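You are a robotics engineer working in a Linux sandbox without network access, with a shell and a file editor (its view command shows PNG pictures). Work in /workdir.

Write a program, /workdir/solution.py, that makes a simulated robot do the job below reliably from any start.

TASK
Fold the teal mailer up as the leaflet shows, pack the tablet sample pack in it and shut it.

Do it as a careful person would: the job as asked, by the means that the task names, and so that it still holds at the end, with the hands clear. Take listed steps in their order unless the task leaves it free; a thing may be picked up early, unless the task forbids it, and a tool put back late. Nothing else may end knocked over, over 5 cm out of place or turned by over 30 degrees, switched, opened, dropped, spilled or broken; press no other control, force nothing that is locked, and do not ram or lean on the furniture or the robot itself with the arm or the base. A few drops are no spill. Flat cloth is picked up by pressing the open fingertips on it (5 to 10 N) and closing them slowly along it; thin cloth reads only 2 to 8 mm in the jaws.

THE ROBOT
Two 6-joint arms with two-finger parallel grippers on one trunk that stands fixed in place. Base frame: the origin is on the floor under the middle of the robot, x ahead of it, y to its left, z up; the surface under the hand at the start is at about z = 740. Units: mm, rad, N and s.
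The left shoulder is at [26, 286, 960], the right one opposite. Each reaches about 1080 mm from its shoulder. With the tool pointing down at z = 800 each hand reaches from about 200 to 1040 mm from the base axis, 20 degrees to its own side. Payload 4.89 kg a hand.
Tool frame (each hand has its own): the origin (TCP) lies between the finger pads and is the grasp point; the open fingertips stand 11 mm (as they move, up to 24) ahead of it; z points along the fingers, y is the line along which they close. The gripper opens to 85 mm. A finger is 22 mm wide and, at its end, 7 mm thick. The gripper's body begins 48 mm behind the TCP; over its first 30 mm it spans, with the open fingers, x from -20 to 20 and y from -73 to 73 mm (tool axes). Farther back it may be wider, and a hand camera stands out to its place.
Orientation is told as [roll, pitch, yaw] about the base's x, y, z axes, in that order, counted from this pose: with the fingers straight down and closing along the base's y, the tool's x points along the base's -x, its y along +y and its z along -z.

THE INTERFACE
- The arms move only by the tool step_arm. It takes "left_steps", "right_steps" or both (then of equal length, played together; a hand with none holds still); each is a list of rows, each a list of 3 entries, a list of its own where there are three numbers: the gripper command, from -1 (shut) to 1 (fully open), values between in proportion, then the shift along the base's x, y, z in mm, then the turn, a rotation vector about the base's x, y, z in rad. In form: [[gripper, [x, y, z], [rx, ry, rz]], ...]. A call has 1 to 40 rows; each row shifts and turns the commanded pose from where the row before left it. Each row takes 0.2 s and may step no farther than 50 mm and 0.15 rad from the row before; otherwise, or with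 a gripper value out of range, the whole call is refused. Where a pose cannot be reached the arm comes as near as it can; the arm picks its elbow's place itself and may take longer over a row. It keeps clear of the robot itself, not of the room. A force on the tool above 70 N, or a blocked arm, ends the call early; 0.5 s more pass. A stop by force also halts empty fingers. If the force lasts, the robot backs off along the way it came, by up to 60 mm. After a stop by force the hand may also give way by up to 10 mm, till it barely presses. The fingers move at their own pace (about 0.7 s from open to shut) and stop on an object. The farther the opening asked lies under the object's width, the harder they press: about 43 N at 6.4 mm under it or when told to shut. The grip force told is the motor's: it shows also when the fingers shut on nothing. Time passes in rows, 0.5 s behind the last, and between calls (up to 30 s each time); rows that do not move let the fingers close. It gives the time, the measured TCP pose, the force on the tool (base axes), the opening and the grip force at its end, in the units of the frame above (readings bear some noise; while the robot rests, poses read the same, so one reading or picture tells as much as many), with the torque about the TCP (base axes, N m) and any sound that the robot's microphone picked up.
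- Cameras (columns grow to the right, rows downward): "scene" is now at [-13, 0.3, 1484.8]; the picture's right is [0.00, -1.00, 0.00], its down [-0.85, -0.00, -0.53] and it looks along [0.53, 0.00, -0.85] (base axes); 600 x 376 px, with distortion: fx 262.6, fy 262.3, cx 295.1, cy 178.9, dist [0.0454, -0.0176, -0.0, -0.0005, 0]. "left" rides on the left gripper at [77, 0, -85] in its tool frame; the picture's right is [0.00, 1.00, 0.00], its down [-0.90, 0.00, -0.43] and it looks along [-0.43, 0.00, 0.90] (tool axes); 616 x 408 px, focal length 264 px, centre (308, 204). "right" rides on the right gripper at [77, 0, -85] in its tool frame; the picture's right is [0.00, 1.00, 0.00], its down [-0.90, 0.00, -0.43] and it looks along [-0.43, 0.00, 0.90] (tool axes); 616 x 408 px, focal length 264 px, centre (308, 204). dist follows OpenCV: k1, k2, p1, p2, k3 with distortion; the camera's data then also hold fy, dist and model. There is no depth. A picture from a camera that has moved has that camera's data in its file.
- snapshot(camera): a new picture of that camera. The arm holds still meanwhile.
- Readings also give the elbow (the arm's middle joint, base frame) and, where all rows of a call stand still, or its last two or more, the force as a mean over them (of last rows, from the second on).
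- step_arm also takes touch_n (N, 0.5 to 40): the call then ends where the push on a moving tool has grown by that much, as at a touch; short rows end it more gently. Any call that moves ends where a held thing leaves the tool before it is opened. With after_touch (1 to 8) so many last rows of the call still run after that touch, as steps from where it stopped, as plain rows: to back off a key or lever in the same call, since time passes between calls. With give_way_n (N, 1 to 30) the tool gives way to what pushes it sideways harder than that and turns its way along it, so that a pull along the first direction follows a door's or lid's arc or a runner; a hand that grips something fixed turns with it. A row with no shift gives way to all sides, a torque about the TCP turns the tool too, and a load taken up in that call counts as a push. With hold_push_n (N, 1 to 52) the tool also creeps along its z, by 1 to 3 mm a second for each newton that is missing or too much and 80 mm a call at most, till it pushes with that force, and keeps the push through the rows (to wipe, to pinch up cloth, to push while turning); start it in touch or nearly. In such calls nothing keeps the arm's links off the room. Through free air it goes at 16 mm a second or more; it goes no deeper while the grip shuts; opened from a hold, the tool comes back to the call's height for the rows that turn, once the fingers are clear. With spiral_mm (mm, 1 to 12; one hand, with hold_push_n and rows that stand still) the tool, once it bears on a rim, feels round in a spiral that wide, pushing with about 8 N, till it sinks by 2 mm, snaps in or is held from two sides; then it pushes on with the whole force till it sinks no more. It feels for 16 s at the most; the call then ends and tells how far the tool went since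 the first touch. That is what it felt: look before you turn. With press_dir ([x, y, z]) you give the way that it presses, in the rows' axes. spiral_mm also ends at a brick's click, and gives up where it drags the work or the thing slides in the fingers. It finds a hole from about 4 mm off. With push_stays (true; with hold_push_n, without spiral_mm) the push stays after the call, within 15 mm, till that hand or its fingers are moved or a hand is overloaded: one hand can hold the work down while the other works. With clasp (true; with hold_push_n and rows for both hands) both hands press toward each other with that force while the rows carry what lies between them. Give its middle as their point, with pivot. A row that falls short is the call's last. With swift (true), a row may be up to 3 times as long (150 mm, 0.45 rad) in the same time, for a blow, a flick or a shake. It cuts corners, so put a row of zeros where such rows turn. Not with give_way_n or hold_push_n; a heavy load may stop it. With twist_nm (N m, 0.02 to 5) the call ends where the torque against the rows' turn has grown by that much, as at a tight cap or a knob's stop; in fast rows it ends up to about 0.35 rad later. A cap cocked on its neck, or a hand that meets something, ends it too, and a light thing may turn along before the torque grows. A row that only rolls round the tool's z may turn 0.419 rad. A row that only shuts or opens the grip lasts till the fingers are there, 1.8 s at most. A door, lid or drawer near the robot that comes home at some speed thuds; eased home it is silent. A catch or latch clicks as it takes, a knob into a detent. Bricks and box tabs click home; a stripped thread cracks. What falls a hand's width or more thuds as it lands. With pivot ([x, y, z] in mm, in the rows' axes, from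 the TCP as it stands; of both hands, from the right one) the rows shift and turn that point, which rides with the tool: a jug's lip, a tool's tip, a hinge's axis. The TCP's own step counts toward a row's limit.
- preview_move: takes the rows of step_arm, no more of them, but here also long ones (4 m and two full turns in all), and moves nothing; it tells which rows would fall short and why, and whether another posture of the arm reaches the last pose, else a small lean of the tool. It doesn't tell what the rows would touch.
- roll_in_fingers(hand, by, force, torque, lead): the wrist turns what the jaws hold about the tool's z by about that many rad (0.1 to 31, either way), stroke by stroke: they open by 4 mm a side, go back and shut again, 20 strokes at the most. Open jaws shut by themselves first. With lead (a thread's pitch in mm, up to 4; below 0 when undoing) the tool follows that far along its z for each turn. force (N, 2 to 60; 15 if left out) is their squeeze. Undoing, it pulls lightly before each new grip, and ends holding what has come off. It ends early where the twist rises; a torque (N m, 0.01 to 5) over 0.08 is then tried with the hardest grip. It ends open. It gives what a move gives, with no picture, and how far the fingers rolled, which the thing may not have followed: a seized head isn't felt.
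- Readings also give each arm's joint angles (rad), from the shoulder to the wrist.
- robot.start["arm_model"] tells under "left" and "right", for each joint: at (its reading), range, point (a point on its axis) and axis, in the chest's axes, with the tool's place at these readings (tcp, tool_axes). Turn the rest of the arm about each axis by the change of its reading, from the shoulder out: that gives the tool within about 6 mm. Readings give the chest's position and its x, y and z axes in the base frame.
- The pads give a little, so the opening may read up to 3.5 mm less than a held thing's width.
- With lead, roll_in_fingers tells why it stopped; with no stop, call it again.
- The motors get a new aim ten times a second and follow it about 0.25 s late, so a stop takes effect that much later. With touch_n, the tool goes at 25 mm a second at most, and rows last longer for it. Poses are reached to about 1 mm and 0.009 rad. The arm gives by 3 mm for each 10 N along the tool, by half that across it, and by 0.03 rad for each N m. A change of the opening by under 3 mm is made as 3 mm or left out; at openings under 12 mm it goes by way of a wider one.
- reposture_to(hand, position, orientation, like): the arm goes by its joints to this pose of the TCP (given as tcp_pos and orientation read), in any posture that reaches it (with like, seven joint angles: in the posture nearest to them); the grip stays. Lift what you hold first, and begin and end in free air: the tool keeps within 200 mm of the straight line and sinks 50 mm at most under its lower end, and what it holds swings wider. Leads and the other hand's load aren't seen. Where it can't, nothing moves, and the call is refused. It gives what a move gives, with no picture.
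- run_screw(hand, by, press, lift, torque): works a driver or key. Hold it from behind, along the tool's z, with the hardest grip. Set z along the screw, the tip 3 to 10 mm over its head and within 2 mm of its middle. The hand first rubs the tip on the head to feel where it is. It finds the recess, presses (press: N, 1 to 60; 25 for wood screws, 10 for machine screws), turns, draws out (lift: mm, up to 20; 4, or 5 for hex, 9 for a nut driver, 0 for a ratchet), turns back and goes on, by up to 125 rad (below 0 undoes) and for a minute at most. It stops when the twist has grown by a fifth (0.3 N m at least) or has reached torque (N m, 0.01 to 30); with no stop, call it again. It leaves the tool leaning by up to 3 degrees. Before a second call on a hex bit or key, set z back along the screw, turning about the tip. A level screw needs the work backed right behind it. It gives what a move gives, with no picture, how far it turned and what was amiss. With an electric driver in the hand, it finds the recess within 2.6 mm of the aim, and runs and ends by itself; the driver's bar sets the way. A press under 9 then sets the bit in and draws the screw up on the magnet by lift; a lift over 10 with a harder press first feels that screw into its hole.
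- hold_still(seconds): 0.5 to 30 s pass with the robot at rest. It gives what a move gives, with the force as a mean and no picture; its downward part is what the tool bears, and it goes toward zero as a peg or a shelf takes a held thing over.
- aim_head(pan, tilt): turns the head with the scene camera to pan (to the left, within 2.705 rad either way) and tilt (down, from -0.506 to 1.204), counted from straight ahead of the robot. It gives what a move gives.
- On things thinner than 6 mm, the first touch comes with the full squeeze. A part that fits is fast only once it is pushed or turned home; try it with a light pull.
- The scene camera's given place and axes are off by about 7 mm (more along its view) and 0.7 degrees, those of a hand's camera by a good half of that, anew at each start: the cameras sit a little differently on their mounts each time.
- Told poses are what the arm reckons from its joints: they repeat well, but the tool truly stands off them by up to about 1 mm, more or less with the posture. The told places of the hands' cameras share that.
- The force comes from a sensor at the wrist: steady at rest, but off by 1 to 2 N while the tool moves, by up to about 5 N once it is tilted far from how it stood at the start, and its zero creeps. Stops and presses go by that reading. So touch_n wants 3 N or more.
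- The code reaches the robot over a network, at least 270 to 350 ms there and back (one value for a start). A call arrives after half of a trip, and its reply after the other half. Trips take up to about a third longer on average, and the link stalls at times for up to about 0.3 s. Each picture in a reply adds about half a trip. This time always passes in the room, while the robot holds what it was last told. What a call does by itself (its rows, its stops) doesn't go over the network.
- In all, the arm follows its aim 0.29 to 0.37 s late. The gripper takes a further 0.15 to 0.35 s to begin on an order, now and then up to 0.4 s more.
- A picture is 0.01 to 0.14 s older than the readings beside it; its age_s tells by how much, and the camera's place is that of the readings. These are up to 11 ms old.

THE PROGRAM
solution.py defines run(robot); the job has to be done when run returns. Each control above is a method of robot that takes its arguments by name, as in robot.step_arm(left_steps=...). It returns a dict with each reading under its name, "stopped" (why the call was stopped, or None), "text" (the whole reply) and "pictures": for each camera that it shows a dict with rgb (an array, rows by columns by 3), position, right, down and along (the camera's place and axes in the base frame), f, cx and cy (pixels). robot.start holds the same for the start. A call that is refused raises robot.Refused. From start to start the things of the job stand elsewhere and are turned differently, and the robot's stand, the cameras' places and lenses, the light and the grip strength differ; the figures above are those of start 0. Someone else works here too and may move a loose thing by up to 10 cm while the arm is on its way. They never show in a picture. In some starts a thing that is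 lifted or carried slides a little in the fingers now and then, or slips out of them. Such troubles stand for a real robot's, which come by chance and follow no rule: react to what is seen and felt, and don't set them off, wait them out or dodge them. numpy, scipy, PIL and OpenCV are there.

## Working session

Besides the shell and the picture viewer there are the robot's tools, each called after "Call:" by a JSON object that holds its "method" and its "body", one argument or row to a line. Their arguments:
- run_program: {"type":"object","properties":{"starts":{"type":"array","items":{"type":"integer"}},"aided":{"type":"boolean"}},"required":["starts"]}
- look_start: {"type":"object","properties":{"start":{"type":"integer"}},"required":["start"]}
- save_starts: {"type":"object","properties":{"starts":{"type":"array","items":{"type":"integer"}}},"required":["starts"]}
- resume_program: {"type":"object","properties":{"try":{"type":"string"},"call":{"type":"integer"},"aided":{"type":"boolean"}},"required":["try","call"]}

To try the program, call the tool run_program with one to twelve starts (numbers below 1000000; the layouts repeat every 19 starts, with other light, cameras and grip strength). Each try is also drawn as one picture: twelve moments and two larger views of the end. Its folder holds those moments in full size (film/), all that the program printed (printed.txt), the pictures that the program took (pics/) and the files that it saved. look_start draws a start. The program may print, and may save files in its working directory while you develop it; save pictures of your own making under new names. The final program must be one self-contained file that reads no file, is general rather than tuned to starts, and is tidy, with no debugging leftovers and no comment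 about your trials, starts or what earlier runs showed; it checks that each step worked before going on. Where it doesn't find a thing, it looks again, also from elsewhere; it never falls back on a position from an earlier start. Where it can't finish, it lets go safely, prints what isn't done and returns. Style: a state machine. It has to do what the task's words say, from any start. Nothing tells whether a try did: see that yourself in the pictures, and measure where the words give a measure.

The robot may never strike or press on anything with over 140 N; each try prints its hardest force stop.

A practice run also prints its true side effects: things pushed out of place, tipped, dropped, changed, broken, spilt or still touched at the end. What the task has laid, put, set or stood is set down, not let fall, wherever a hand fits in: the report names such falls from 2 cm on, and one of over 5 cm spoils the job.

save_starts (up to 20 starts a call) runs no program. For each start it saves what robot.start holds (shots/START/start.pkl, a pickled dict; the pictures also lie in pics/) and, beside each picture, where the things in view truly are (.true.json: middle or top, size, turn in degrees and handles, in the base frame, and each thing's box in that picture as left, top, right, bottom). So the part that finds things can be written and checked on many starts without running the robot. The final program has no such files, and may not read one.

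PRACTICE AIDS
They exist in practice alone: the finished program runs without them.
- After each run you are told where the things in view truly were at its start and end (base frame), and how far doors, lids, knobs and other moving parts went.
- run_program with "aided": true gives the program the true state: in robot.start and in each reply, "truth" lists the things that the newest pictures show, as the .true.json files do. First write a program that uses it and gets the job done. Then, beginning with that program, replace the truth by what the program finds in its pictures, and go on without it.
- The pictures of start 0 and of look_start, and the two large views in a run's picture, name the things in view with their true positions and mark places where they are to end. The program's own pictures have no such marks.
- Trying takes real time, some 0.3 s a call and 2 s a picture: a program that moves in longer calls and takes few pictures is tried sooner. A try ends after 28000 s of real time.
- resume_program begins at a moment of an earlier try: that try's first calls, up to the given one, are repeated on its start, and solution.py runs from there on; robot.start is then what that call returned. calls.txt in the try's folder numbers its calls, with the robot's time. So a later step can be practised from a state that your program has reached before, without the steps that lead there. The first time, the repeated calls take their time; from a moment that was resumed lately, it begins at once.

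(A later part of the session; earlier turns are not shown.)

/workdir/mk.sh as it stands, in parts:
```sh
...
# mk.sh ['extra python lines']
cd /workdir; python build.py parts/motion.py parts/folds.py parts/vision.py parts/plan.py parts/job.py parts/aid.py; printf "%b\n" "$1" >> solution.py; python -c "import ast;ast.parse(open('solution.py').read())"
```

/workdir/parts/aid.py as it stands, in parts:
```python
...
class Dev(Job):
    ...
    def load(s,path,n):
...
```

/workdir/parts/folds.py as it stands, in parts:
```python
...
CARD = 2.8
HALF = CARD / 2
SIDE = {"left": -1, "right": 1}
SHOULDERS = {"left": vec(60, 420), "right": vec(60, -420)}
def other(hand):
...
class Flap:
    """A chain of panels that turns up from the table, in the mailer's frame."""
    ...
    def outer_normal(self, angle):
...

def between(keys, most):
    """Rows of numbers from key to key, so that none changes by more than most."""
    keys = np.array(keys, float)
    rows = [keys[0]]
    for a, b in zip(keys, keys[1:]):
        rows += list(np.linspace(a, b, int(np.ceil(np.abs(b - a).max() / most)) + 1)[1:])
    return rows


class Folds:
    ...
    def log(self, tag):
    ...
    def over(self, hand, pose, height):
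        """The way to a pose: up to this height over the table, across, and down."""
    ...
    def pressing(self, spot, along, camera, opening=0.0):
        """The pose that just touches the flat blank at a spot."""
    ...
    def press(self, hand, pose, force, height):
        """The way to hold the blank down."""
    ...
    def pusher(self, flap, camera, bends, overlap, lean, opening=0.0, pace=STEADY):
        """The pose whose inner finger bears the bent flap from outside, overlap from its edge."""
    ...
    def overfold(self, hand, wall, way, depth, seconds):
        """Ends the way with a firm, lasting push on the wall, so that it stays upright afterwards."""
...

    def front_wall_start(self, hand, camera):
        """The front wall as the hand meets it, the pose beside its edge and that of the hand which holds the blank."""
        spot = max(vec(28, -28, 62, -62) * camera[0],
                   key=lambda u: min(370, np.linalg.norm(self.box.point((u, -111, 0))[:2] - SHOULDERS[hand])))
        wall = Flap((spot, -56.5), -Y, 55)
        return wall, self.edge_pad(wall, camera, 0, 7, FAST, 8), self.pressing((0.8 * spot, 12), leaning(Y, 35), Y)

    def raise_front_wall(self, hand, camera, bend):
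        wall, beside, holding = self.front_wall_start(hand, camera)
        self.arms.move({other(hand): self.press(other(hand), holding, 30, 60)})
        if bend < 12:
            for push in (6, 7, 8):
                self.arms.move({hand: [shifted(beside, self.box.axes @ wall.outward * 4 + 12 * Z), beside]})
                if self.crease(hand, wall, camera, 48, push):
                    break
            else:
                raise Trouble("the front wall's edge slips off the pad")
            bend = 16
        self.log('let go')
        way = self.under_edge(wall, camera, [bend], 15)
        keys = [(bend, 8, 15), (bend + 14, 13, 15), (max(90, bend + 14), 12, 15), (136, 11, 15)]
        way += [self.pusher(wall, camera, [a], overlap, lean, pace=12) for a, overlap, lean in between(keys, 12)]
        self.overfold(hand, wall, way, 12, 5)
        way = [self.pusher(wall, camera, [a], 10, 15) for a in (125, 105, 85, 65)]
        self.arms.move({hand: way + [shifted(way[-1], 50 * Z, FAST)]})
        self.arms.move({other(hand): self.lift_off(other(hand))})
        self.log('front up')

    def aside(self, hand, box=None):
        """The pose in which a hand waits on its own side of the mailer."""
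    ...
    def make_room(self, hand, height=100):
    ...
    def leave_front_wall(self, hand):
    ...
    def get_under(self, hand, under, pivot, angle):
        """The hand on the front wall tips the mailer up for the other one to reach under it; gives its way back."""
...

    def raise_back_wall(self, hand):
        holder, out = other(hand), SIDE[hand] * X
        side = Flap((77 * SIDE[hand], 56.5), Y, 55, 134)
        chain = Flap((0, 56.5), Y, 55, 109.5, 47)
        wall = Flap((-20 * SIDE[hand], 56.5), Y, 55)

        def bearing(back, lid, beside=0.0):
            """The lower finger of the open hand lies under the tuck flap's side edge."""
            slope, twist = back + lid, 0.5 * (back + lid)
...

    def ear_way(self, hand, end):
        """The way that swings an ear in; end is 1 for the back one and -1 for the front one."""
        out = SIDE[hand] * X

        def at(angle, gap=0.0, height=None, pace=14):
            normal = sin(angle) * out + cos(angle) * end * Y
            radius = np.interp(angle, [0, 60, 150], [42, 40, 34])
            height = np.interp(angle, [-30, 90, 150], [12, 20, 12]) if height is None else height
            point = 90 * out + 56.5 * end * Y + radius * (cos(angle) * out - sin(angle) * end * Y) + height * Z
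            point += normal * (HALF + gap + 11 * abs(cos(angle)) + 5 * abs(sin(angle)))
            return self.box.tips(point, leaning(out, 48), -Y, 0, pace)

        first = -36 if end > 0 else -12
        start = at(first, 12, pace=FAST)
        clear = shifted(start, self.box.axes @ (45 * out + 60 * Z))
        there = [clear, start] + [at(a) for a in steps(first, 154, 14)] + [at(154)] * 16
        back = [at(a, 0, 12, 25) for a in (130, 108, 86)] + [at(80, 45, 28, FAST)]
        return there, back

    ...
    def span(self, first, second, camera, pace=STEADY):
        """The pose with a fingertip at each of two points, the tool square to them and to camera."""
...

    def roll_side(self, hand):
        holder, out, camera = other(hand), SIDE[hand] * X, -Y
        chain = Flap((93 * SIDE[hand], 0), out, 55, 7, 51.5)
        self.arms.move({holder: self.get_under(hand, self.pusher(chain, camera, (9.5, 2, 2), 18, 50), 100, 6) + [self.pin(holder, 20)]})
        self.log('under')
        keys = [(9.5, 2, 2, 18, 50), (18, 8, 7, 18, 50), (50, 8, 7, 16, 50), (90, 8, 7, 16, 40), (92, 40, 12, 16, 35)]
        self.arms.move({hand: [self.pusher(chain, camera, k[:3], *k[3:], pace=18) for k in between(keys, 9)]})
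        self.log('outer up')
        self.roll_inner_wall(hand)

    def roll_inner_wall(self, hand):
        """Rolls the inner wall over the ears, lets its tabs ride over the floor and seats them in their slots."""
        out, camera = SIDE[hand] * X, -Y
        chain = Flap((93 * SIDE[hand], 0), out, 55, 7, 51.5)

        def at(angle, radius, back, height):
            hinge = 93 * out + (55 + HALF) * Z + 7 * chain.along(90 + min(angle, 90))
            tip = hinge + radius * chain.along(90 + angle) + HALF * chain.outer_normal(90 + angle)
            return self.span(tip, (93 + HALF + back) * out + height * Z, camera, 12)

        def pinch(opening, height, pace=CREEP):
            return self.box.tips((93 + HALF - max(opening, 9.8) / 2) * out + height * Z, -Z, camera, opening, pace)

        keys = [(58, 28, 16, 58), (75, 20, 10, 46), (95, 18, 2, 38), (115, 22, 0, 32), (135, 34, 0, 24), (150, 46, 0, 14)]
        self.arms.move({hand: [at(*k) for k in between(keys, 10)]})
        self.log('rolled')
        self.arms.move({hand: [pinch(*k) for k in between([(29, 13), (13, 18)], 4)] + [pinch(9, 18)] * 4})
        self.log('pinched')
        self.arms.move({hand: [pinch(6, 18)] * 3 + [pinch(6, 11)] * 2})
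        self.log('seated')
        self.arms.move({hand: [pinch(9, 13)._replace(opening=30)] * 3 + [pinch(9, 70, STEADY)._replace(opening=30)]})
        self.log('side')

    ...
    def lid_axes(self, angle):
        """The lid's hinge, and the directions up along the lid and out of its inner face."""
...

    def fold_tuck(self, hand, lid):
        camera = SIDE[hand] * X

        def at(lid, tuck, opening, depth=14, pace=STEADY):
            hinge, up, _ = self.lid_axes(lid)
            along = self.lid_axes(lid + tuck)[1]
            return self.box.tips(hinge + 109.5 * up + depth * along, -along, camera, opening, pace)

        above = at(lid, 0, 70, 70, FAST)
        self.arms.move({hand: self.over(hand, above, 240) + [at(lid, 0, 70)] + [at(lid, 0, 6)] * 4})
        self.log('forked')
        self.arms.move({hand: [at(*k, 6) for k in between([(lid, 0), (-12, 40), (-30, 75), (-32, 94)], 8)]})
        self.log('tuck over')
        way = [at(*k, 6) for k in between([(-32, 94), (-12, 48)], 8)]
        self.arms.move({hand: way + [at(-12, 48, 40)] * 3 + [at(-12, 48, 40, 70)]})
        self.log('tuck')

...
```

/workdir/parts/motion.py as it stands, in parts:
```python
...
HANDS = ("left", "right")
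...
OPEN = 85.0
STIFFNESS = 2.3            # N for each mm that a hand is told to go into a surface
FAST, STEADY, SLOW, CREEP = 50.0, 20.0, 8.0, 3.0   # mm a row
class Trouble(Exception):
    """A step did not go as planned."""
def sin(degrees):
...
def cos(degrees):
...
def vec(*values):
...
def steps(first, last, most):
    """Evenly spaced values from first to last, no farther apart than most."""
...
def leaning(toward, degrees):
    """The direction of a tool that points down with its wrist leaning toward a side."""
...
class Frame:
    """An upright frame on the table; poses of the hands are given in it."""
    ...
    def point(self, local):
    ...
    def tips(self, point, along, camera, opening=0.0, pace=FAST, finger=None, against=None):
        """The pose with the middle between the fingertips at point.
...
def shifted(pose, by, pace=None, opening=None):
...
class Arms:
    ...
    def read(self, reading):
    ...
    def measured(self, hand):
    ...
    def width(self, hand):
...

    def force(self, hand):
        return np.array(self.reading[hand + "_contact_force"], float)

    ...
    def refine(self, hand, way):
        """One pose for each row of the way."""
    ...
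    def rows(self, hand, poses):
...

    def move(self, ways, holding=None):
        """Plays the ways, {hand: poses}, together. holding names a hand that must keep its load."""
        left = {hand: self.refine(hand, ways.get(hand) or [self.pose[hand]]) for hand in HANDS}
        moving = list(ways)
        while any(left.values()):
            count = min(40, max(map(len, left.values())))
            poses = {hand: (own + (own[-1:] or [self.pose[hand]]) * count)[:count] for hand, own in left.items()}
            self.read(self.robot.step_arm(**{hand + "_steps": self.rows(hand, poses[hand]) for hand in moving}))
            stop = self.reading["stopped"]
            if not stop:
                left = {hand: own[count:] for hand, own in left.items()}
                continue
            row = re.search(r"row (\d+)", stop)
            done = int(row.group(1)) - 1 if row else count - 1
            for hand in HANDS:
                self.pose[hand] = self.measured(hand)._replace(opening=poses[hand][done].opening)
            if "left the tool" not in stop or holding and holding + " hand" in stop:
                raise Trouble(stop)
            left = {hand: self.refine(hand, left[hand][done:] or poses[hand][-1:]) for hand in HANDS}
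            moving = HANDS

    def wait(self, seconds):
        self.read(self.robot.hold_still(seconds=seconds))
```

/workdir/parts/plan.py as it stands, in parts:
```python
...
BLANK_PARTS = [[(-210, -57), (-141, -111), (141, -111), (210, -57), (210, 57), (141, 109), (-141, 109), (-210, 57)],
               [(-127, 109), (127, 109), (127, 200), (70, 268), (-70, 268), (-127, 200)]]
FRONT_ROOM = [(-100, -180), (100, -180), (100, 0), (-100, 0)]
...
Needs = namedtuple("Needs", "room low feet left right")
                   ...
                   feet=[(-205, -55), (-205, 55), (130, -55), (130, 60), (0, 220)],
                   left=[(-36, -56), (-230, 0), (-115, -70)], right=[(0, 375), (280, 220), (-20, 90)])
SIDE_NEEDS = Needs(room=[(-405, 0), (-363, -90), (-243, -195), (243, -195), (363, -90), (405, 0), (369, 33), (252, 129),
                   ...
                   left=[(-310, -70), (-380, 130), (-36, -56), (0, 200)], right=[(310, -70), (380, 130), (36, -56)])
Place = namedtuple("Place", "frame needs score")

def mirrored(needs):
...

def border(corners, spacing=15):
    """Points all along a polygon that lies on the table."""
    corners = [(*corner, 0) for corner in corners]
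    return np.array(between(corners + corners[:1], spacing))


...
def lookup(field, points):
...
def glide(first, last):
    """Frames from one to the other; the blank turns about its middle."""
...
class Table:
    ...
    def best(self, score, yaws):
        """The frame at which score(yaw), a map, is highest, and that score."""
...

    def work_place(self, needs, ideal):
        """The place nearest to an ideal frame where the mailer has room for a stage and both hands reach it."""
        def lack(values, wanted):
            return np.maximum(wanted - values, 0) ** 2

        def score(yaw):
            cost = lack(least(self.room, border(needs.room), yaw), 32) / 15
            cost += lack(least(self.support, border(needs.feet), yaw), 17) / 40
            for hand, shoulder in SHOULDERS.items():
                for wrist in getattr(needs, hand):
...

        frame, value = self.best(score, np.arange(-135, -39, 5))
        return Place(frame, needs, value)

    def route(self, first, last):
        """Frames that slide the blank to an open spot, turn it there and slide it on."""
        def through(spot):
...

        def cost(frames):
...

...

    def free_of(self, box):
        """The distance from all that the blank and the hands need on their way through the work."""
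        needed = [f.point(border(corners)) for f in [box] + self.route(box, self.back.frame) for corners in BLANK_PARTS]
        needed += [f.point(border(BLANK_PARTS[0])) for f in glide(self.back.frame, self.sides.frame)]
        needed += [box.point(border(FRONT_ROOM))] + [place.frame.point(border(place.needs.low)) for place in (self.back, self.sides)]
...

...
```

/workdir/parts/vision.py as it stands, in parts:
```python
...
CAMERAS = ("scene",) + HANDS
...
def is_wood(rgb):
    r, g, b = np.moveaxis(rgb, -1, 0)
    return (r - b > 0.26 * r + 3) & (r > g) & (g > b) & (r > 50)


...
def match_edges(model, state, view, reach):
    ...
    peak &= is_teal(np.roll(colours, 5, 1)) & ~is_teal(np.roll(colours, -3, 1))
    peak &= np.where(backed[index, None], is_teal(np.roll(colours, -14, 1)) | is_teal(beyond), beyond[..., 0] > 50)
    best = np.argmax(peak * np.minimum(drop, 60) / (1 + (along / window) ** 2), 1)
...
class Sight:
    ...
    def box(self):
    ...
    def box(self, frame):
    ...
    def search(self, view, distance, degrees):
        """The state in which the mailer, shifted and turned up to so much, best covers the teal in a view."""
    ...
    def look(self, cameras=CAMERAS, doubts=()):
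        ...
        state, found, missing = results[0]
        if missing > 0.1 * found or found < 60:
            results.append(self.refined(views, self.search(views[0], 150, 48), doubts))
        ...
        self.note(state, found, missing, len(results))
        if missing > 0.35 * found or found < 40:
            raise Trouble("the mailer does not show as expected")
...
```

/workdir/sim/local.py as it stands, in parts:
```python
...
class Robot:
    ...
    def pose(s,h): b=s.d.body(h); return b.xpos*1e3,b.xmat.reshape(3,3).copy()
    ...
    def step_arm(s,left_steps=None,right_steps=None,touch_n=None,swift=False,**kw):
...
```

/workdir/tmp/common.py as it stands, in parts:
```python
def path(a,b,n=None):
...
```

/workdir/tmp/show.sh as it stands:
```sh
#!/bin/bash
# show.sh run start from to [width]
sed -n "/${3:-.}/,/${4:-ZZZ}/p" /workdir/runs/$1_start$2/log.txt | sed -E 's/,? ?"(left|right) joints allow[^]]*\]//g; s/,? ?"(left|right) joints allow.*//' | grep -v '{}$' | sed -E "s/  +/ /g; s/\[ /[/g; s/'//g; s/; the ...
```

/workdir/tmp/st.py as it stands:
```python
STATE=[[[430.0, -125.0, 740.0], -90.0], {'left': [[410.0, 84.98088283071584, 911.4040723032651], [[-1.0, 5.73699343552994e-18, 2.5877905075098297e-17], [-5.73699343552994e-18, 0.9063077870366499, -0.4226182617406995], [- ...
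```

```bash
cd /workdir; grep -m1 -B18 "out of reach" runs/028_start4/texts.txt | cut -c1-140; grep -n "out of reach" runs/028_start4/log.txt | head -2 | cut -c1-60; tmp/show.sh 028 4 . "=back_wall" 120 | grep -v "see "
```

```text
head pan, tilt: [-0.058, 1.077]
#45 step_arm t: 107.4
left_tcp_pos: [257.8, -58.6, 787.0]
left_orientation: [0.002, -0.002, -1.572]
left_contact_force: [-0.3, 0.5, 0.5]
left_ft_torque: [-0.03, -0.1, -0.01]
left_gripper_width: 2.9
left_grip_force: 16.9
left_joint angles: [0.916, 0.419, 0.0, 2.105, 2.527, 1.571, -0.654]
left_elbow: [159.1, 279.0, 1348.2]
right_tcp_pos: [295.8, -307.5, 909.7]
right_orientation: [0.431, 0.002, 0.002]
right_contact_force: [1.1, -0.5, -0.1]
right_ft_torque: [0.08, 0.14, 0.02]
right_gripper_width: 0.0
right_grip_force: 17.5
right_joint angles: [-0.553, -0.689, 0.0, 2.611, 1.682, 1.21, -0.599]
right_elbow: [-165.9, -272.1, 1288.1]
right hand out of reach, approached as far as the arm can: row 5 (row 5: the arm would meet the robot's body; short by 3.0 mm and 0.0 rad)
62:   #45 107.4 {'right hand out of reach, approached as far
72:   #56 131.4 {'right hand out of reach, approached as far
=survey #0
 pack True 1.77 [-0.7 -0. 17.5] -2.0
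 11.4 work right [([315.0, -95.0, 736.0], -90.0), ([430.0, 0.0, 736.0], -90.0)] l[1,0,2] w0 r[1,-1,0] w0 [-1 0 5] 0 0 
 11.4 =park_pack #10 l[1,0,2] w0 r[1,-1,0] w0 [-1 0 5] 0 0 
 pack True 1.77 [-0.7 -0. 17.5] -2.0
 11.4 margin -45 25 [620. 195. 736.5] l[1,0,2] w0 r[1,-1,0] w0 [-1 0 5] 0 0 
 pack True 1.76 [-0.1 -0.1 17.5] 0.0
 28.3 picked l[-1,0,-1] w52 r[0,-1,0] w0 [-1 0 5] 0 0 
 39.0 =park_pack #20 l[0,1,0] w0 r[0,0,0] w0 [-1 1 5] 0 0 
 pack True 1.77 [-1.9 0.2 17.5] 0.0
 39.0 margin 25 25 [620. 195. 736.5] l[0,1,0] w0 r[0,0,0] w0 [-1 1 5] 0 0 
 39.0 =front_wall #20 l[0,1,0] w0 r[0,0,0] w0 [-1 1 5] 0 0 
 55.3 table l[-2,5,35] w0 r[-4,-5,15] w42 [0 0 5] 0 0 
 57.7 edge l[-2,5,35] w0 r[0,-6,4] w41 [0 0 5] 0 0 
 57.7 2.3 -1.4 l[-2,5,35] w0 r[0,-6,4] w41 [0 0 5] 0 0 
 60.7 creased l[-2,5,35] w0 r[-1,-15,8] w44 [0 0 5] 0 0 F=44
 62.6 let go l[-2,6,35] w0 r[0,-1,0] w40 [0 0 5] 0 0 F=18
 68.2 over l[-2,5,35] w0 r[-4,-8,17] w0 [0 0 5] 0 0 F=145 Lfe=-21 Rfe=-21
 74.0 held l[-2,5,35] w0 r[-2,-5,13] w0 [0 0 5] 0 0 F=148 Lfe=-31 Rfe=-31
 77.9 front up l[1,0,2] w0 r[0,0,0] w0 [0 0 6] 0 0 F=86 Lfe=-14 Rfe=-14
 81.7 =park_pack #38 l[0,0,1] w0 r[0,0,1] w0 [0 0 6] 0 0 F=86 Lfe=-14
 pack True 1.78 [-1.3 0.7 17.5] 2.0
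 81.7 margin 25 25 [620. 195. 736.5] l[0,0,1] w0 r[0,0,1] w0 [0 0 6] 0 0 F=86 Lfe=-14
 81.7 =turn_blank #38 l[0,0,1] w0 r[0,0,1] w0 [0 0 6] 0 0 F=86 Lfe=-14
 98.2 gripped l[0,0,1] w3 r[0,0,0] w0 [-1 1 6] 0 0 F=90 Lfe=-14 Rfe=-14
105.5 carried l[0,0,0] w3 r[0,1,-1] w0 [0 0 6] 0 1 F=89 Lfe=-14 Rfe=-14
 #45 107.4 {right hand out of reach, approached as far as the arm can: "row 5 (row 5: the arm would meet the robots body
107.4 =back_wall #48 l[0,0,0] w3 r[0,1,0] w0 [0 -2 6] 0 1 F=89 Lfe=-14 Rfe=-14
119.6 tilted l[0,0,0] w3 r[1,2,1] w60 [-3 -1 25] 0 9 F=89 Lfe=-14 Lbe=2 Lo=4 Lt=2 Rfe=-14
127.9 under l[-5,-4,44] w0 r[0,2,1] w60 [-5 -1 5] 1 0 F=86 B=3 lid=2 Lfe=-14 Rfe=-14
 #56 131.4 {right hand out of reach, approached as far as the arm can: "row 13 (row 13: the arm would meet the robots bo
131.4 raised l[-5,-4,44] w0 r[0,4,1] w60 [-5 -1 5] 1 0 F=86 B=68 lid=11 Lfe=-14 Rfe=-14
141.4 hold l[4,-4,29] w87 r[1,-1,0] w0 [-5 -1 6] 1 0 F=86 B=29 Lfe=-14
149.0 over l[4,-4,28] w88 r[1,-1,0] w0 [-5 -1 6] 1 0 F=86 B=29 Lfe=-14 Rfe=-14
157.8 held l[4,-4,28] w88 r[1,0,0] w0 [-5 -1 6] 1 0 F=86 B=29 Lfe=-14 Rfe=-14
160.8 back up l[4,-4,28] w88 r[2,-1,0] w0 [-5 -1 6] 1 0 F=86 B=23 Lfe=-14
 #62 162.1 {stopped: stopped in row 3 (left hand): the held thing left the tool, stopped
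166.8 =back_wall #66 l[-1,1,1] w0 r[0,1,0] w0 [0 -1 6] -1 0 Lfe=-14 Rfe=-14
185.8 gripped l[-1,-1,0] w3 r[0,1,0] w0 [1 0 6] 0 0 F=90 B=23 Lfe=-14 Rfe=-14
195.1 tilted l[0,1,0] w3 r[0,1,1] w60 [-2 -1 24] 0 9 F=87 B=15 lid=-3 Lfe=-14 Lbe=5 Lo=7 Rfe=-14
203.2 under l[-2,-4,42] w3 r[0,2,1] w60 [-23 58 6] 45 0 F=99 B=25 Lfe=-13 Rfe=-14
 #79 206.9 {right hand out of reach, approached as far as the arm can: "row 13 (row 13: the arm would meet the robots bo
206.9 raised l[-1,-3,41] w3 r[-1,2,1] w60 [-23 59 6] 45 0 F=99 B=25 Lfe=-13 Rfe=-13
216.1 hold l[1,2,37] w80 r[0,-1,-1] w0 [-107 51 5] 12 0 F=92 B=25 Lfe=-6
223.7 over l[0,0,34] w80 r[1,-1,0] w0 [-107 49 5] 12 0 F=94 B=25 Lfe=-5 Rfe=-13
232.5 held l[1,-1,34] w81 r[1,-1,0] w0 [-107 48 5] 12 0 F=95 B=25 Lfe=-5 Rfe=-13
235.4 back up l[2,-2,33] w81 r[2,-1,0] w0 [-107 48 5] 12 0 F=95 B=25 Lfe=-5
 #85 236.8 {stopped: stopped in row 3 (left hand): the held thing left the tool, stopped
 HELPED left back ear
241.4 =back_wall #89 l[-2,0,0] w0 r[0,0,0] w0 [0 -1 5] 0 0 F=86 B=25 Lfe=-10 Rfe=-13
259.6 gripped l[-1,-1,0] w3 r[1,0,0] w0 [1 0 6] 0 0 F=90 B=25 Lfe=-10 Rfe=-13
262.2 carried l[-2,0,0] w3 r[1,1,0] w0 [1 0 6] 0 1 F=89 B=25 Lfe=-10 Rfe=-13
270.9 tilted l[-1,0,1] w3 r[2,1,4] w61 [-2 0 24] 0 9 F=88 B=15 lid=-3 Lfe=-10 Lbe=5 Lo=7 Rfe=-13
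279.2 under l[-2,-4,43] w3 r[-1,2,2] w60 [-21 59 6] 45 0 F=99 B=24 Lfe=-11 Rfe=-13
 #103 282.9 {right hand out of reach, approached as far as the arm can: "row 13 (row 13: the arm would meet the robots b
282.9 raised l[-2,-4,44] w3 r[0,2,1] w61 [-21 59 6] 45 0 F=99 B=24 Lfe=-11 Rfe=-13
291.5 hold l[5,-5,32] w86 r[2,-2,0] w0 [-81 62 6] 21 0 F=86 B=4 lid=-4 Lfe=5
299.0 over l[4,-4,29] w88 r[1,-1,0] w0 [-81 62 6] 20 0 F=86 B=4 Lfe=6 Rfe=-13
307.9 held l[3,-4,29] w88 r[1,-1,0] w0 [-81 62 6] 20 0 F=86 B=4 Lfe=6 Rfe=-13
311.1 back up l[3,-5,29] w88 r[2,-2,0] w0 [-81 62 6] 20 0 F=86 B=4 lid=-4 Lfe=6
 #109 312.4 {stopped: stopped in row 3 (left hand): the held thing left the tool, stopped
 HELPED pose the mailer does not show as expected
 HELPED back
 HELPED left back ear
317.0 =back_wall #113 l[-1,1,1] w0 r[1,0,1] w0 [0 0 17] 0 12 F=86 B=13 Rfe=-13
 HELPED pose the mailer does not show as expected
336.4 gripped l[0,-1,0] w3 r[1,0,0] w0 [1 -1 16] 0 10 F=80 B=12 Rfe=-13
338.6 carried l[-1,0,0] w3 r[0,0,0] w0 [0 -1 16] 0 11 F=79 B=12 Rfe=-13
 HELPED pose None
347.6 tilted l[0,0,1] w3 r[0,2,2] w60 [-3 0 35] 0 13 F=80 B=12 Lo=2 Lt=3 Li=2 Rfe=-13
355.9 under l[-4,-4,41] w0 r[0,2,1] w60 [-4 -1 5] 0 0 F=86 B=12 lid=-2 Rfe=-13
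 #127 359.6 {right hand out of reach, approached as far as the arm can: "row 13 (row 13: the arm would meet the robots b
359.6 raised l[-3,-3,40] w0 r[1,4,0] w60 [-4 -1 5] 0 0 F=86 B=69 lid=9 Rfe=-13
369.0 hold l[2,-3,30] w85 r[2,-1,0] w0 [-4 -1 6] 0 0 F=86 B=30
377.4 over l[3,-3,29] w86 r[1,0,0] w0 [-4 -1 6] 0 0 F=86 B=30 Rfe=-13
386.3 held l[3,-2,28] w86 r[1,0,0] w0 [-4 -1 6] 0 0 F=86 B=30 Rfe=-13
389.2 back up l[3,-3,28] w86 r[1,-2,0] w0 [-4 -1 6] 0 0 F=86 B=23
 #133 390.7 {stopped: stopped in row 3 (left hand): the held thing left the tool, stopped
395.6 =back_wall #137 l[-1,0,1] w0 r[0,2,0] w0 [0 -1 6] 0 1 Rfe=-13
410.0 gripped l[0,-1,0] w3 r[0,1,0] w0 [0 1 6] 0 1 F=89 B=23 Rfe=-13
419.1 tilted l[-1,0,1] w3 r[1,1,3] w61 [-3 0 26] 0 9 F=89 B=13 lid=-3 Lo=3 Lt=4 Li=2 Rfe=-13
427.5 under l[-5,-3,41] w0 r[1,2,2] w61 [-3 1 5] -1 0 F=86 B=17 lid=-2 Rfe=-13
 #150 431.1 {right hand out of reach, approached as far as the arm can: "row 13 (row 13: the arm would meet the robots b
431.1 raised l[-4,-3,41] w0 r[0,4,1] w61 [-3 1 5] -1 0 F=86 B=71 lid=8 Rfe=-13
440.4 hold l[2,-3,29] w86 r[2,-1,0] w0 [-3 1 6] -1 0 F=86 B=32
448.0 over l[1,-4,27] w88 r[2,5,19] w0 [-3 -2 5] -1 0 F=86 B=138 lid=27 Lbe=-3 Rbe=-3
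456.9 held l[0,-4,27] w88 r[2,4,17] w0 [-3 -2 5] -1 0 F=85 B=140 lid=24 Lbe=-8 Rbe=-8
460.6 back up l[0,-4,27] w88 r[2,-1,0] w0 [-3 -2 6] -1 0 F=85 B=84 lid=25
 #156 462.0 {stopped: stopped in row 3 (left hand): the held thing left the tool, stopped
466.7 =ears right #160 l[-1,0,1] w0 r[-1,1,0] w0 [0 -1 6] 0 0 Rfe=-13
485.4 gripped l[-1,-1,0] w3 r[0,0,1] w0 [1 -1 6] 0 0 F=90 B=83 lid=25 Rfe=-13
487.6 carried l[0,-2,0] w3 r[1,0,0] w0 [1 0 6] 0 1 F=89 B=83 lid=25 Rfe=-13
501.3 ear l[-2,-1,14] w3 r[0,0,0] w0 [0 -1 6] 0 0 F=90 B=81 lid=25 Rfe=-13 Rbe=151
511.0 ear l[-3,-1,16] w3 r[0,2,0] w0 [0 -1 6] 0 0 F=90 B=81 lid=25 Rfe=152 Rbe=86
514.5 ears l[-2,-1,15] w3 r[1,1,0] w0 [0 -1 6] 0 0 F=90 B=81 lid=25 Rfe=86 Rbe=86
514.5 =ears left #178 l[-2,-1,15] w3 r[1,1,0] w0 [0 -2 6] 0 0 F=90 B=81 lid=25 Rfe=86 Rbe=86
535.6 gripped l[-1,1,1] w0 r[1,0,0] w3 [0 0 6] 0 0 F=90 B=80 lid=25 Rfe=86 Rbe=86
547.7 ear l[-1,1,2] w0 r[3,-2,13] w3 [0 -1 6] 0 0 F=90 B=80 lid=25 Lbe=149 Rfe=86 Rbe=86
557.5 ear l[-2,1,2] w0 r[3,-4,17] w3 [0 0 6] 0 0 F=90 B=80 lid=25 Lfe=155 Lbe=85 Rfe=86 Rbe=86
561.5 ears l[-1,0,1] w0 r[1,-3,14] w3 [0 0 6] 0 0 F=90 B=80 lid=25 Lfe=88 Lbe=85 Rfe=86 Rbe=86
561.5 =straighten #196 l[-1,0,1] w0 r[1,-3,14] w3 [0 -1 6] 0 0 F=90 B=80 lid=25 Lfe=88 Lbe=85 Rfe=86 Rbe=86
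579.9 nudged l[-1,5,3] w0 r[1,-5,14] w3 [-1 -1 6] 0 0 F=90 B=92 lid=24 Lfe=88 Lbe=85 Rfe=86 Rbe=86
584.6 =side left #206 l[0,0,1] w0 r[1,-5,15] w3 [0 -2 6] -1 0 F=90 B=85 lid=24 Lfe=88 Lbe=85 Rfe=86 Rbe=86
 #211 597.5 {stopped: stopped in row 12 (left hand): the force on the tool passed its limit at 70 N (the readings are fr
597.5 TROUBLE stopped in row 12 (left hand): the force on the tool passed its limit at 70 N (the readings are from after
 #212 599.1 {, stops so far: 1, the hardest at 70 N}
 #213 601.0 {, stops so far: 1, the hardest at 70 N}
 #214 603.5 {, stops so far: 1, the hardest at 70 N}
 #215 607.0 {, stops so far: 1, the hardest at 70 N}
607.0 =side left #218 l[-1,0,2] w0 r[0,0,0] w0 [0 -1 5] -1 0 lid=24 Lfe=88 Lbe=85 Rfe=86 Rbe=86
 #219 610.8 {, stops so far: 1, the hardest at 70 N}
 #220 614.4 {, stops so far: 1, the hardest at 70 N}
 #223 620.2 {, stops so far: 1, the hardest at 70 N}
620.2 gripped l[0,0,2] w0 r[0,-2,0] w3 [0 0 6] 0 0 F=90 B=82 lid=24 Lfe=88 Lbe=85 Rfe=86 Rbe=86
```

```bash
cd /workdir; python - <<'EOF'
import sys,json; sys.path[:0]=['/workdir/sim','/workdir/parts']
from job import *
for n in range(19):
    T={}
    for c in CAMERAS: T.update({t['name']:t for t in json.load(open(f'/workdir/shots/{n}/pics/000_{c}.true.json'))['things']})
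    m,k=T['teal mailer'],T['tablet sample pack']; b=Frame(m['centre'],m['yaw'])
    hand="right" if b.axes[1,1]>0 else "left"
    d=lambda h,u,v:int(np.linalg.norm(b.point((u,v,0))[:2]-SHOULDERS[h]))
    print(n,m['centre'][:2],m['yaw'],'pack',k['centre'][:2],hand,[d(hand,u,-195) for u in(-62,-28,28,62)],'holder',[d(other(hand),u,164) for u in(-50,50)],'| swapped',[d(other(hand),u,-195) for u in(-62,62)],[d(hand,u,164) for u in(-50,50)], 'edge',b.point((0,-111,0))[:2].round())
EOF
```

```text
0 [462.0, -131.0] -58.0 pack [451.0, 106.0] right [313, 305, 299, 300] holder [665, 760] | swapped [635, 756] [663, 658] edge [ 368. -190.]
1 [445.0, -94.0] 177.0 pack [346.0, 159.0] left [559, 530, 485, 459] holder [455, 365] | swapped [690, 620] [802, 749] edge [451.  17.]
2 [414.0, -125.0] -172.0 pack [405.0, 59.0] left [518, 496, 464, 447] holder [448, 350] | swapped [630, 548] [819, 785] edge [399. -15.]
3 [708.0, -123.0] -41.0 pack [656.0, 158.0] right [510, 526, 556, 577] holder [815, 913] | swapped [803, 924] [849, 883] edge [ 635. -207.]
4 [410.0, -225.0] 20.0 pack [315.0, 179.0] right [358, 390, 443, 476] holder [564, 583] | swapped [921, 936] [413, 500] edge [ 448. -329.]
5 [475.0, -153.0] 128.0 pack [423.0, 146.0] left [787, 754, 699, 666] holder [340, 327] | swapped [694, 686] [780, 683] edge [562. -85.]
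6 [514.0, -219.0] -126.0 pack [580.0, 124.0] left [579, 591, 614, 630] holder [632, 560] | swapped [494, 371] [928, 955] edge [ 424. -154.]
7 [457.0, -170.0] -108.0 pack [594.0, 111.0] left [524, 549, 592, 619] holder [619, 558] | swapped [435, 316] [821, 873] edge [ 351. -136.]
8 [422.0, -116.0] 151.0 pack [385.0, 111.0] left [645, 612, 557, 523] holder [353, 301] | swapped [677, 645] [775, 697] edge [476. -19.]
9 [416.0, -155.0] -73.0 pack [496.0, 113.0] right [307, 284, 253, 239] holder [691, 780] | swapped [592, 716] [615, 590] edge [ 310. -187.]
10 [399.0, -222.0] -79.0 pack [402.0, 102.0] right [259, 235, 202, 188] holder [745, 833] | swapped [633, 757] [563, 540] edge [ 290. -243.]
11 [472.0, -124.0] -54.0 pack [439.0, 252.0] right [317, 313, 313, 318] holder [656, 753] | swapped [646, 766] [672, 673] edge [ 382. -189.]
12 [592.0, -79.0] -7.0 pack [735.0, 254.0] right [472, 503, 555, 586] holder [601, 692] | swapped [817, 902] [715, 780] edge [ 578. -189.]
13 [405.0, -184.0] -149.0 pack [553.0, 48.0] left [502, 500, 502, 506] holder [487, 392] | swapped [527, 417] [860, 861] edge [348. -89.]
14 [411.0, -198.0] -10.0 pack [400.0, 134.0] right [259, 291, 345, 378] holder [556, 632] | swapped [839, 903] [512, 569] edge [ 392. -307.]
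15 [455.0, -92.0] 156.0 pack [522.0, 81.0] left [640, 607, 552, 519] holder [405, 345] | swapped [716, 675] [777, 700] edge [500.   9.]
16 [500.0, -203.0] -31.0 pack [427.0, 134.0] right [297, 322, 365, 393] holder [663, 761] | swapped [810, 911] [615, 657] edge [ 443. -298.]
17 [377.0, -1.0] 165.0 pack [447.0, 173.0] left [494, 461, 408, 376] holder [406, 354] | swapped [729, 695] [674, 609] edge [406. 106.]
18 [420.0, -144.0] -125.0 pack [575.0, 94.0] left [465, 480, 509, 529] holder [568, 486] | swapped [498, 375] [808, 839] edge [329. -80.]
```

```bash
cd /workdir; for a in 0:216 1:211 9:211 12:240 9:221; do s=${a%:*}; n=${a#*:}; for k in 1 2 3; do echo $a $(grep -A7 "^#$((n+k)) " runs/028_start$s/texts.txt | grep -E "^left_(grip|contact|ft)" | sed 's/left_//' | tr '\n' ' '); done; done
```

```text
0:216 contact_force: [0.0, -0.4, 5.2] ft_torque: [0.18, 0.25, -0.06] gripper_width: 30.4 grip_force: 2.0
0:216 contact_force: [-0.6, -1.9, 1.3] ft_torque: [-0.14, 0.04, -0.06] gripper_width: 31.2 grip_force: 3.2
0:216 contact_force: [0.2, -0.5, 2.0] ft_torque: [0.02, -0.03, 0.02] gripper_width: 31.6 grip_force: 0.2
1:211 contact_force: [3.3, 0.9, 5.3] ft_torque: [-0.04, -0.28, 0.0] gripper_width: 49.7 grip_force: 14.1
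1:211 contact_force: [-2.6, -1.1, 7.0] ft_torque: [0.06, -0.1, 0.02] gripper_width: 49.2 grip_force: 11.5
1:211 contact_force: [-2.7, -0.2, 3.4] ft_torque: [-0.01, -0.01, -0.06] gripper_width: 33.6 grip_force: 2.0
9:211 contact_force: [0.9, 1.1, -0.8] ft_torque: [-0.13, -0.13, 0.07] gripper_width: 30.0 grip_force: 0.1
9:211 contact_force: [2.5, -0.4, 1.3] ft_torque: [0.06, 0.13, 0.07] gripper_width: 29.6 grip_force: 0.1
9:211 contact_force: [0.6, 0.6, 8.2] ft_torque: [0.03, -0.32, 0.01] gripper_width: 33.6 grip_force: 1.3
12:240 contact_force: [7.7, 1.7, 8.9] ft_torque: [-0.1, -0.69, 0.06] gripper_width: 54.7 grip_force: 39.7
12:240 contact_force: [-8.2, 1.2, 12.7] ft_torque: [0.1, -1.18, 0.07] gripper_width: 54.4 grip_force: 40.0
12:240 contact_force: [-0.3, -0.5, 2.1] ft_torque: [-0.01, -0.04, -0.06] gripper_width: 33.9 grip_force: 3.0
9:221 contact_force: [1.5, -0.4, -0.3] ft_torque: [0.0, 0.1, -0.01] gripper_width: 29.6 grip_force: 0.0
9:221 contact_force: [1.6, 0.2, 0.3] ft_torque: [-0.03, 0.15, -0.03] gripper_width: 29.6 grip_force: 0.1
9:221 contact_force: [2.3, 0.7, 10.5] ft_torque: [-0.02, -0.34, 0.02] gripper_width: 33.6 grip_force: 2.1
```

```bash
cd /workdir; python - <<'EOF'
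import json,glob
from collections import Counter
print(Counter(tuple(t['foot_top_z']) for f in glob.glob('shots/*/pics/000_scene.true.json') for t in json.load(open(f))['things'] if t['name']=='teal mailer'))
def sub(path,*pairs):
    s=open(path).read()
    for a,b in pairs:
        assert s.count(a)==1,(path,a,s.count(a)); s=s.replace(a,b)
    open(path,'w').write(s)
s=open('parts/motion.py').read()
i=s.index("    def move(self"); j=s.index("    def wait(")
s=s[:i]+'''    def move(self, ways, holding=None):
        """Plays the ways, {hand: poses}, together. holding names a hand that must keep its load."""
        todo = {hand: self.refine(hand, way or [self.pose[hand]]) for hand, way in ways.items()}
        while any(todo.values()):
            count = min(40, max(map(len, todo.values())))
            poses = {hand: (own + (own[-1:] or [self.pose[hand]]) * count)[:count] for hand, own in todo.items()}
            self.read(self.robot.step_arm(**{hand + "_steps": self.rows(hand, own) for hand, own in poses.items()}))
            done = self.follow_stop(poses, holding) if self.reading["stopped"] else self.follow_shortfall(poses)
            todo = {hand: self.refine(hand, own[done:]) for hand, own in todo.items()}

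    def follow_stop(self, poses, holding):
        """Takes up the poses at which a call was stopped, and gives the count of rows that are done."""
        stop = self.reading["stopped"]
        done = int(re.search(r"row (\\d+)|$", stop).group(1) or 1) - 1
        for hand, own in poses.items():
            self.pose[hand] = self.measured(hand)._replace(opening=own[done].opening)
        if "left the tool" not in stop or holding and holding + " hand" in stop:
            raise Trouble(stop)
        return done

    def follow_shortfall(self, poses):
        """Gives the count of rows that were played: a call ends at the first that an arm does not quite reach."""
        short = {key.split()[0]: text for key, text in self.reading.items() if "out of reach" in key}
        done = min([int(re.search(r"\\d+", text).group()) for text in short.values()] + list(map(len, poses.values())))
        for hand, own in poses.items():
            self.pose[hand] = self.measured(hand)._replace(opening=own[done - 1].opening) if hand in short else own[done - 1]
            if np.linalg.norm(self.pose[hand].tcp - own[done - 1].tcp) > 45:
                raise Trouble("the %s hand does not reach" % hand)
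        return done

'''+s[j:]
s=s.replace('''    def force(self, hand):''','''    def squeeze(self, hand):
        return self.reading[hand + "_grip_force"]

    def force(self, hand):''')
open('parts/motion.py','w').write(s)
EOF
grep -h "stopped" runs/028_start*/texts.txt | sed -E 's/[0-9]+/N/g' | sort | uniq -c | cut -c1-420; grep -A30 "^#62 " runs/028_start4/texts.txt | cut -c1-150 | head -48;  grep -A18 "^#61 " runs/028_start4/texts.txt | grep -E "tcp|force"
```

```text
Counter({(740.0, 743.0): 50})
      1 stopped in row N (left hand): the force on the tool passed its limit at N N (the readings are from after the stop); the commanded pose is now the measured one
     14 stopped in row N (left hand): the held thing left the tool; the commanded pose is now the measured one
      1 stopped in row N (right hand): the force on the tool changed by as much as was asked; the commanded pose now lies on the row's line, as far along as the tool got
      1 stopped in row N (right hand): the force on the tool passed its limit at N N (the readings are from after the stop); the commanded pose is now the measured one
#62 step_arm t: 162.1
left_tcp_pos: [314.1, 88.3, 819.6]
left_orientation: [0.005, -0.211, -1.572]
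left_contact_force: [0.1, 0.6, 1.7]
left_ft_torque: [-0.04, -0.01, -0.01]
left_gripper_width: 69.2
left_grip_force: 0.1
left_joint angles: [0.476, 0.122, 0.0, 2.477, 2.7, 1.386, -1.086]
left_elbow: [103.1, 389.8, 1382.0]
right_tcp_pos: [512.9, -168.3, 848.9]
right_orientation: [0.781, 0.054, 1.553]
right_contact_force: [-1.0, -1.8, 0.0]
right_ft_torque: [0.12, -0.1, -0.19]
right_gripper_width: 0.0
right_grip_force: 18.0
right_joint angles: [0.192, 0.651, 0.0, 1.478, 1.353, 1.461, -1.382]
right_elbow: [311.0, -363.8, 1298.1]
left joints allow a turn about the tool's z of: [1.92, -4.014]
right joints allow a turn about the tool's z of: [4.363, -1.571]
chest position: [0.2, 0.2, 959.9]
chest axes: [[1.0, 0.0001, 0.0], [-0.0001, 1.0, 0.0001], [0.0, -0.0001, 1.0]]
head pan, tilt: [-0.058, 1.077]
stopped in row 3 (left hand): the held thing left the tool; the commanded pose is now the measured one
#63 step_arm t: 166.8
left_tcp_pos: [296.2, 113.9, 907.8]
left_orientation: [-0.436, 0.002, -0.005]
left_contact_force: [1.2, 1.4, 1.4]
left_ft_torque: [-0.11, 0.11, -0.06]
left_gripper_width: 0.0
left_grip_force: 16.8
left_joint angles: [0.267, -0.276, 0.0, 2.55, 2.393, 1.15, 0.288]
left_tcp_pos: [315.2, 86.8, 752.2]
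left_contact_force: [-4.2, -4.1, 28.2]
left_grip_force: 17.3
right_tcp_pos: [484.8, -77.3, 825.0]
right_contact_force: [-1.1, -1.6, 0.1]
right_grip_force: 17.3
```

```bash
cd /workdir; cat > tmp/sub.py <<'EOF'
def sub(path,*pairs):
    s=open(path).read()
    for a,b in pairs:
        assert s.count(a)==1,(path,a,s.count(a)); s=s.replace(a,b)
    open(path,'w').write(s)
def between(path,a,b,new):
    s=open(path).read(); i=s.index(a); j=s.index(b,i) if b else len(s); open(path,'w').write(s[:i]+new+s[j:])
EOF
python - <<'EOF'
import sys; sys.path.insert(0,'tmp')
from sub import *
between('parts/motion.py',"            done = self.follow_stop(poses","    def follow_shortfall",'''            if self.reading["stopped"]:
                ends, done = dict(self.pose), self.follow_stop(poses, holding)
                todo = {hand: self.refine(hand, todo.get(hand, [])[done:] or [ends[hand]]) for hand in HANDS}
            else:
                done = self.follow_shortfall(poses)
                todo = {hand: self.refine(hand, own[done:]) for hand, own in todo.items()}

    def follow_stop(self, poses, holding):
        """Gives the count of rows that were played before a stop; both hands go on from where they stand."""
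        stop = self.reading["stopped"]
        done = int(re.search(r"row (\\d+)|$", stop).group(1) or 1) - 1
        for hand in HANDS:
            self.pose[hand] = self.measured(hand)._replace(opening=(poses[hand][done] if hand in poses else self.pose[hand]).opening)
        if "left the tool" not in stop or holding and holding + " hand" in stop:
            raise Trouble(stop)
        return done

''')
sub('parts/vision.py',("(r > g) & (g > b) & (r > 50)","(r > g) & (g > b) & (r > 75)"),("beyond[..., 0] > 50","beyond[..., 0] > 70"),
 ("missing > 0.1 * found or found < 60","missing > 0.15 * found or found < 60"),("missing > 0.35 * found or found < 40","missing > 0.4 * found or found < 40"))
sub('parts/folds.py',("for push in (6, 7, 8):","for push in (7, 8, 6, 7):"))
between('parts/folds.py',"    def raise_back_wall(","    def ear_way",'''    def crease_back_wall(self, hand):
        """Lifts the lid's far end high, so that the back wall stays well off the table."""
        holder, out = other(hand), SIDE[hand] * X
        side = Flap((77 * SIDE[hand], 56.5), Y, 55, 134)

        def bearing(back, lid, beside=0.0):
            """The lower finger of the open hand lies under the tuck flap's side edge."""
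            slope, twist = back + lid, 0.5 * (back + lid)
            up, lengthwise = -side.outer_normal(twist), side.along(twist)
            along = -sin(57) * out - cos(57) * up
            edge = side.edge(back, lid) + 11 * sin(slope - twist) * side.outer_normal(slope)
            return self.box.tips(edge + 20 * along + beside * out, along, -lengthwise, 60, 30, finger=-up)

        self.arms.move({holder: self.get_under(hand, bearing(3.2, 4.4), 126, 9) + self.leave_front_wall(holder)})
        holding = self.pressing((-5 * SIDE[hand], -2), leaning(-out - 0.6 * Y, 30), -out - Y)
        self.arms.move({holder: self.press(holder, holding, 32, 75)})
        self.log('under')
        self.arms.move({hand: [bearing(*k) for k in between([(3.2, 4.4), (17, 13), (74, 11)], 8)]})
        self.log('raised')
        way = [bearing(*k) for k in between([(74, 11), (28, 0)], 12)] + [bearing(28, 0, 70)]
        self.arms.move({hand: way + [shifted(bearing(28, 0, 90), self.box.axes @ vec(0, 20, 50))]})

    def back_wall_start(self, hand, bend):
        """The pose of a hand beside the raised lid's far end, and that of the hand which holds the blank."""
        out = SIDE[hand] * X
        behind = self.pusher(BACK_CHAIN, out, [bend - 4, 0, 0], 5, 25)
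        return (shifted(behind, self.box.axes @ (110 * out + vec(0, 18, 20)), FAST),
                self.pressing((-180 * SIDE[hand], 0), leaning(-out, 12), -out, 70))

    def raise_back_wall(self, hand, bend):
        holder, out = other(hand), SIDE[hand] * X
        wall = Flap((-20 * SIDE[hand], 56.5), Y, 55)
        beside, holding = self.back_wall_start(hand, bend)
        self.arms.move({hand: [beside, shifted(beside, self.box.axes @ (-110 * out - vec(0, 6, 20)))],
                        holder: self.press(holder, holding, 32, 40)})
        self.log('hold')
        keys = [(bend - 4, 0, 0, 10), (bend + 15, 4, 1, 20), (max(76, bend + 15), 11, 3, 22), (102, 11, 3, 22)]
        way = [self.pusher(BACK_CHAIN, out, k[:3], k[3], 25, pace=35) for k in between(keys, 10)]
        behind = self.pusher(wall, out, [102], 7, 28)
        way += [shifted(behind, self.box.axes @ vec(0, -10, 50)), behind]
        way += [self.pusher(wall, out, [a], 7, lean, pace=12) for a, lean in between([(106, 28), (136, 14)], 8)]
        self.overfold(hand, wall, way, 22, 8)
        way = [self.pusher(wall, out, [a], 7, lean) for a, lean in between([(136, 14), (105, 28), (95, 45)], 10)]
        way.append(shifted(way[-1], self.box.axes @ vec(0, 70, 30), FAST))
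        self.arms.move({hand: way})
        self.log('back up')
        self.arms.move({hand: [shifted(way[-1], self.box.axes @ vec(230 * SIDE[hand], 70, 60), FAST), self.aside(hand)],
                        holder: self.make_room(holder)})

''')
sub('parts/folds.py',('''def between(keys, most):''','''BACK_CHAIN = Flap((0, 56.5), Y, 55, 109.5, 47)   # back wall, lid and tuck flap


def between(keys, most):'''),
('''    def front_wall_start(''','''    def slide(self, hand, camera, frames):
        """Slides the flat blank through these frames under the open fingertips."""
        def pose(box):
            return box.tips(vec(0, 30, CARD), -Z, camera, OPEN, STEADY)

        self.arms.move({hand: self.press(hand, pose(self.box), 14, 60)})
        self.arms.move({hand: [shifted(pose(box), -Z * 14 / STIFFNESS) for box in frames]})
        self.box = frames[-1]
        self.log('slid')

    def front_wall_start('''),
('''        self.log('outer up')
        self.roll_inner_wall(hand)

    def roll_inner_wall(self, hand):
        """Rolls the inner wall over the ears, lets its tabs ride over the floor and seats them in their slots."""''',
'''        self.log('outer up')

    def roll_inner_wall(self, hand, sprung):
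        """Rolls the inner wall over the ears and lets its tabs ride over the floor to their slots.

        sprung: the side has been rolled before and stands half open.
        """'''),
('''    def roll_side(self, hand):''','''    def raise_side(self, hand):'''),
('''        self.arms.move({hand: [at(*k) for k in between(keys, 10)]})
''','''        way = []
        if sprung:
            keys[0] = (70, 24, 3, 40)
            way = [shifted(at(*keys[0]), self.box.axes @ (65 * out + height * Z), FAST) for height in (60, 0)]
        self.arms.move({hand: way + [at(*k) for k in between(keys, 10)]})
'''))
between('parts/folds.py',"    def fold_tuck(",None,'''    def fold_tuck(self, hand, lid, tuck):
        """Takes the tuck flap loosely between the fingers and bends it over."""
        def at(lid, tuck, opening, back=0.0):
            hinge, up, _ = self.lid_axes(lid)
            along = self.lid_axes(min(lid + tuck, 62))[1]
            point = hinge + 109.5 * up + 14 * self.lid_axes(lid + tuck)[1] + back * along
            return self.box.tips(point, -along, SIDE[hand] * X, opening, STEADY)

        self.arms.move({hand: self.over(hand, at(lid, tuck, 70, 56), 240) + [at(lid, tuck, 70)] + [at(lid, tuck, 6)] * 4})
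        self.log('forked')
        self.arms.move({hand: [at(*k, 6) for k in between([(lid, tuck), (-12, 40), (-30, 75), (-32, 94)], 8)]})
        self.log('tuck over')
        way = [at(*k, 6) for k in between([(-32, 94), (-12, 48)], 8)]
        self.arms.move({hand: way + [at(-12, 48, 40)] * 3 + [at(-12, 48, 40, 56)]})
        self.log('tuck')

    def on_lid(self, lid):
        hinge, up, inner = self.lid_axes(lid)
        return hinge + 85 * up - HALF * inner

    def on_tuck(self, lid, tuck):
        hinge, up, _ = self.lid_axes(lid)
        _, along, inner = self.lid_axes(lid + tuck)
        return hinge + 109.5 * up + 28 * along - HALF * inner

    def astride(self, hand, lid, tuck=TUCKED):
        """The pose with one fingertip behind the lid and the other on the tuck flap."""
        return self.span(self.on_tuck(lid, tuck), self.on_lid(lid), SIDE[hand] * X, 14)

    def check_astride(self, hand):
        """The bent flap bears lightly on the fingers, unless it has slipped out or is caught by its edge."""
        self.log('squeeze %.1f' % self.arms.squeeze(hand))
        if self.arms.squeeze(hand) < 0.7 or self.arms.width(hand) > self.arms.pose[hand].opening + 4:
            raise Trouble("the tuck flap is not held bent")

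    def corner_tuck(self, hand, lid, tuck):
        """Comes from behind, pushes the lid forward against its spring and bends the tuck flap under it."""
        forward, tuck = np.clip(lid + 32, 30, 60), tuck + 8
        pose = self.astride(hand, forward, tuck)
        way = [shifted(pose, self.box.axes @ (self.on_tuck(a, tuck) - self.on_tuck(forward, tuck))) for a in steps(lid - 16, forward, 7)]
        way += [self.astride(hand, forward, a) for a in steps(tuck, TUCKED, 8)]
        self.arms.move({hand: self.over(hand, way[0], 240) + way + way[-1:] * 2})
        self.log('cornered')
        self.check_astride(hand)
        return forward

    def shut_lid(self, hand, lid):
        """Lowers the lid till the tuck flap is inside the front wall, lets the flap go and presses the lid home."""
        def on_top(lid, lean, height=0.0, pace=SLOW):
            return self.box.tips(self.on_lid(lid) + height * Z, leaning(-Y, lean), SIDE[hand] * X, opening, pace, finger=Y)

        opening = self.arms.pose[hand].opening + 3
        self.arms.move({hand: [self.astride(hand, a) for a in steps(lid, 71, 7)]})
        self.log('entered')
        self.check_astride(hand)
        self.arms.move({hand: [on_top(72, 30), on_top(73, 10), on_top(75, -8), on_top(84, -8), on_top(90, -8, -2, CREEP)]})
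        self.log('down')
        self.arms.wait(4)
        self.arms.move({hand: [on_top(90, -8, 15, CREEP), on_top(90, -8, 80, STEADY)]})
        self.log('shut')
''')
sub('parts/folds.py',("SIDE = {","TUCKED = 116.0             # the tuck flap's bend as it enters the tray\nSIDE = {"))
sub('parts/plan.py',("right=[(0, 375), (280, 220), (-20, 90)])","right=[(0, 375), (280, 220), (290, 5), (-20, 90)])"),
('''Place = namedtuple''','''FRONT_NEEDS = Needs(room=BLANK_PARTS[0][:5] + BLANK_PARTS[1][2:] + BLANK_PARTS[0][-1:], low=FRONT_ROOM,
                    feet=[(-70, -125), (70, -125), (70, 55), (-70, 55)], left=[(0, 164)], right=[(0, -195)])
Place = namedtuple'''),
("    def work_place(self, needs, ideal):","    def work_place(self, needs, ideal, yaws=range(-135, -39, 5)):"),
("self.best(score, np.arange(-135, -39, 5))","self.best(score, yaws)"),
('''    def route(self''','''    def front_place(self, box):
        """Where the flat blank is to lie while its front wall is raised: where it is, unless that is out of reach."""
        needs = FRONT_NEEDS if front_hand(box) == "right" else mirrored(FRONT_NEEDS)
        reaches = [np.linalg.norm(box.point((*getattr(needs, hand)[0], 0))[:2] - SHOULDERS[hand]) for hand in HANDS]
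        if min(reaches) > 260 and lookup(self.support, box.point(border(needs.feet))).min() > 0:
            return box
        return self.work_place(needs, box, [box.yaw]).frame

    def route(self'''),
('''    def free_of(self, box):
        """The distance from all that the blank and the hands need on their way through the work."""
        needed = [f.point(border(corners)) for f in [box] + self.route(box, self.back.frame) for corners in BLANK_PARTS]
''','''    def free_of(self, first, box):
        """The distance from all that the blank and the hands need on their way from the first frame, by box, on."""
        frames = [first] + glide(first, box) + self.route(box, self.back.frame)
        needed = [f.point(border(corners)) for f in frames for corners in BLANK_PARTS]
'''),
('''def border(''','''def front_hand(box):
    """The hand that raises the front wall."""
    return "right" if box.axes[1, 1] > 0 else "left"


def border('''))
EOF
```

```text
(no output)
```

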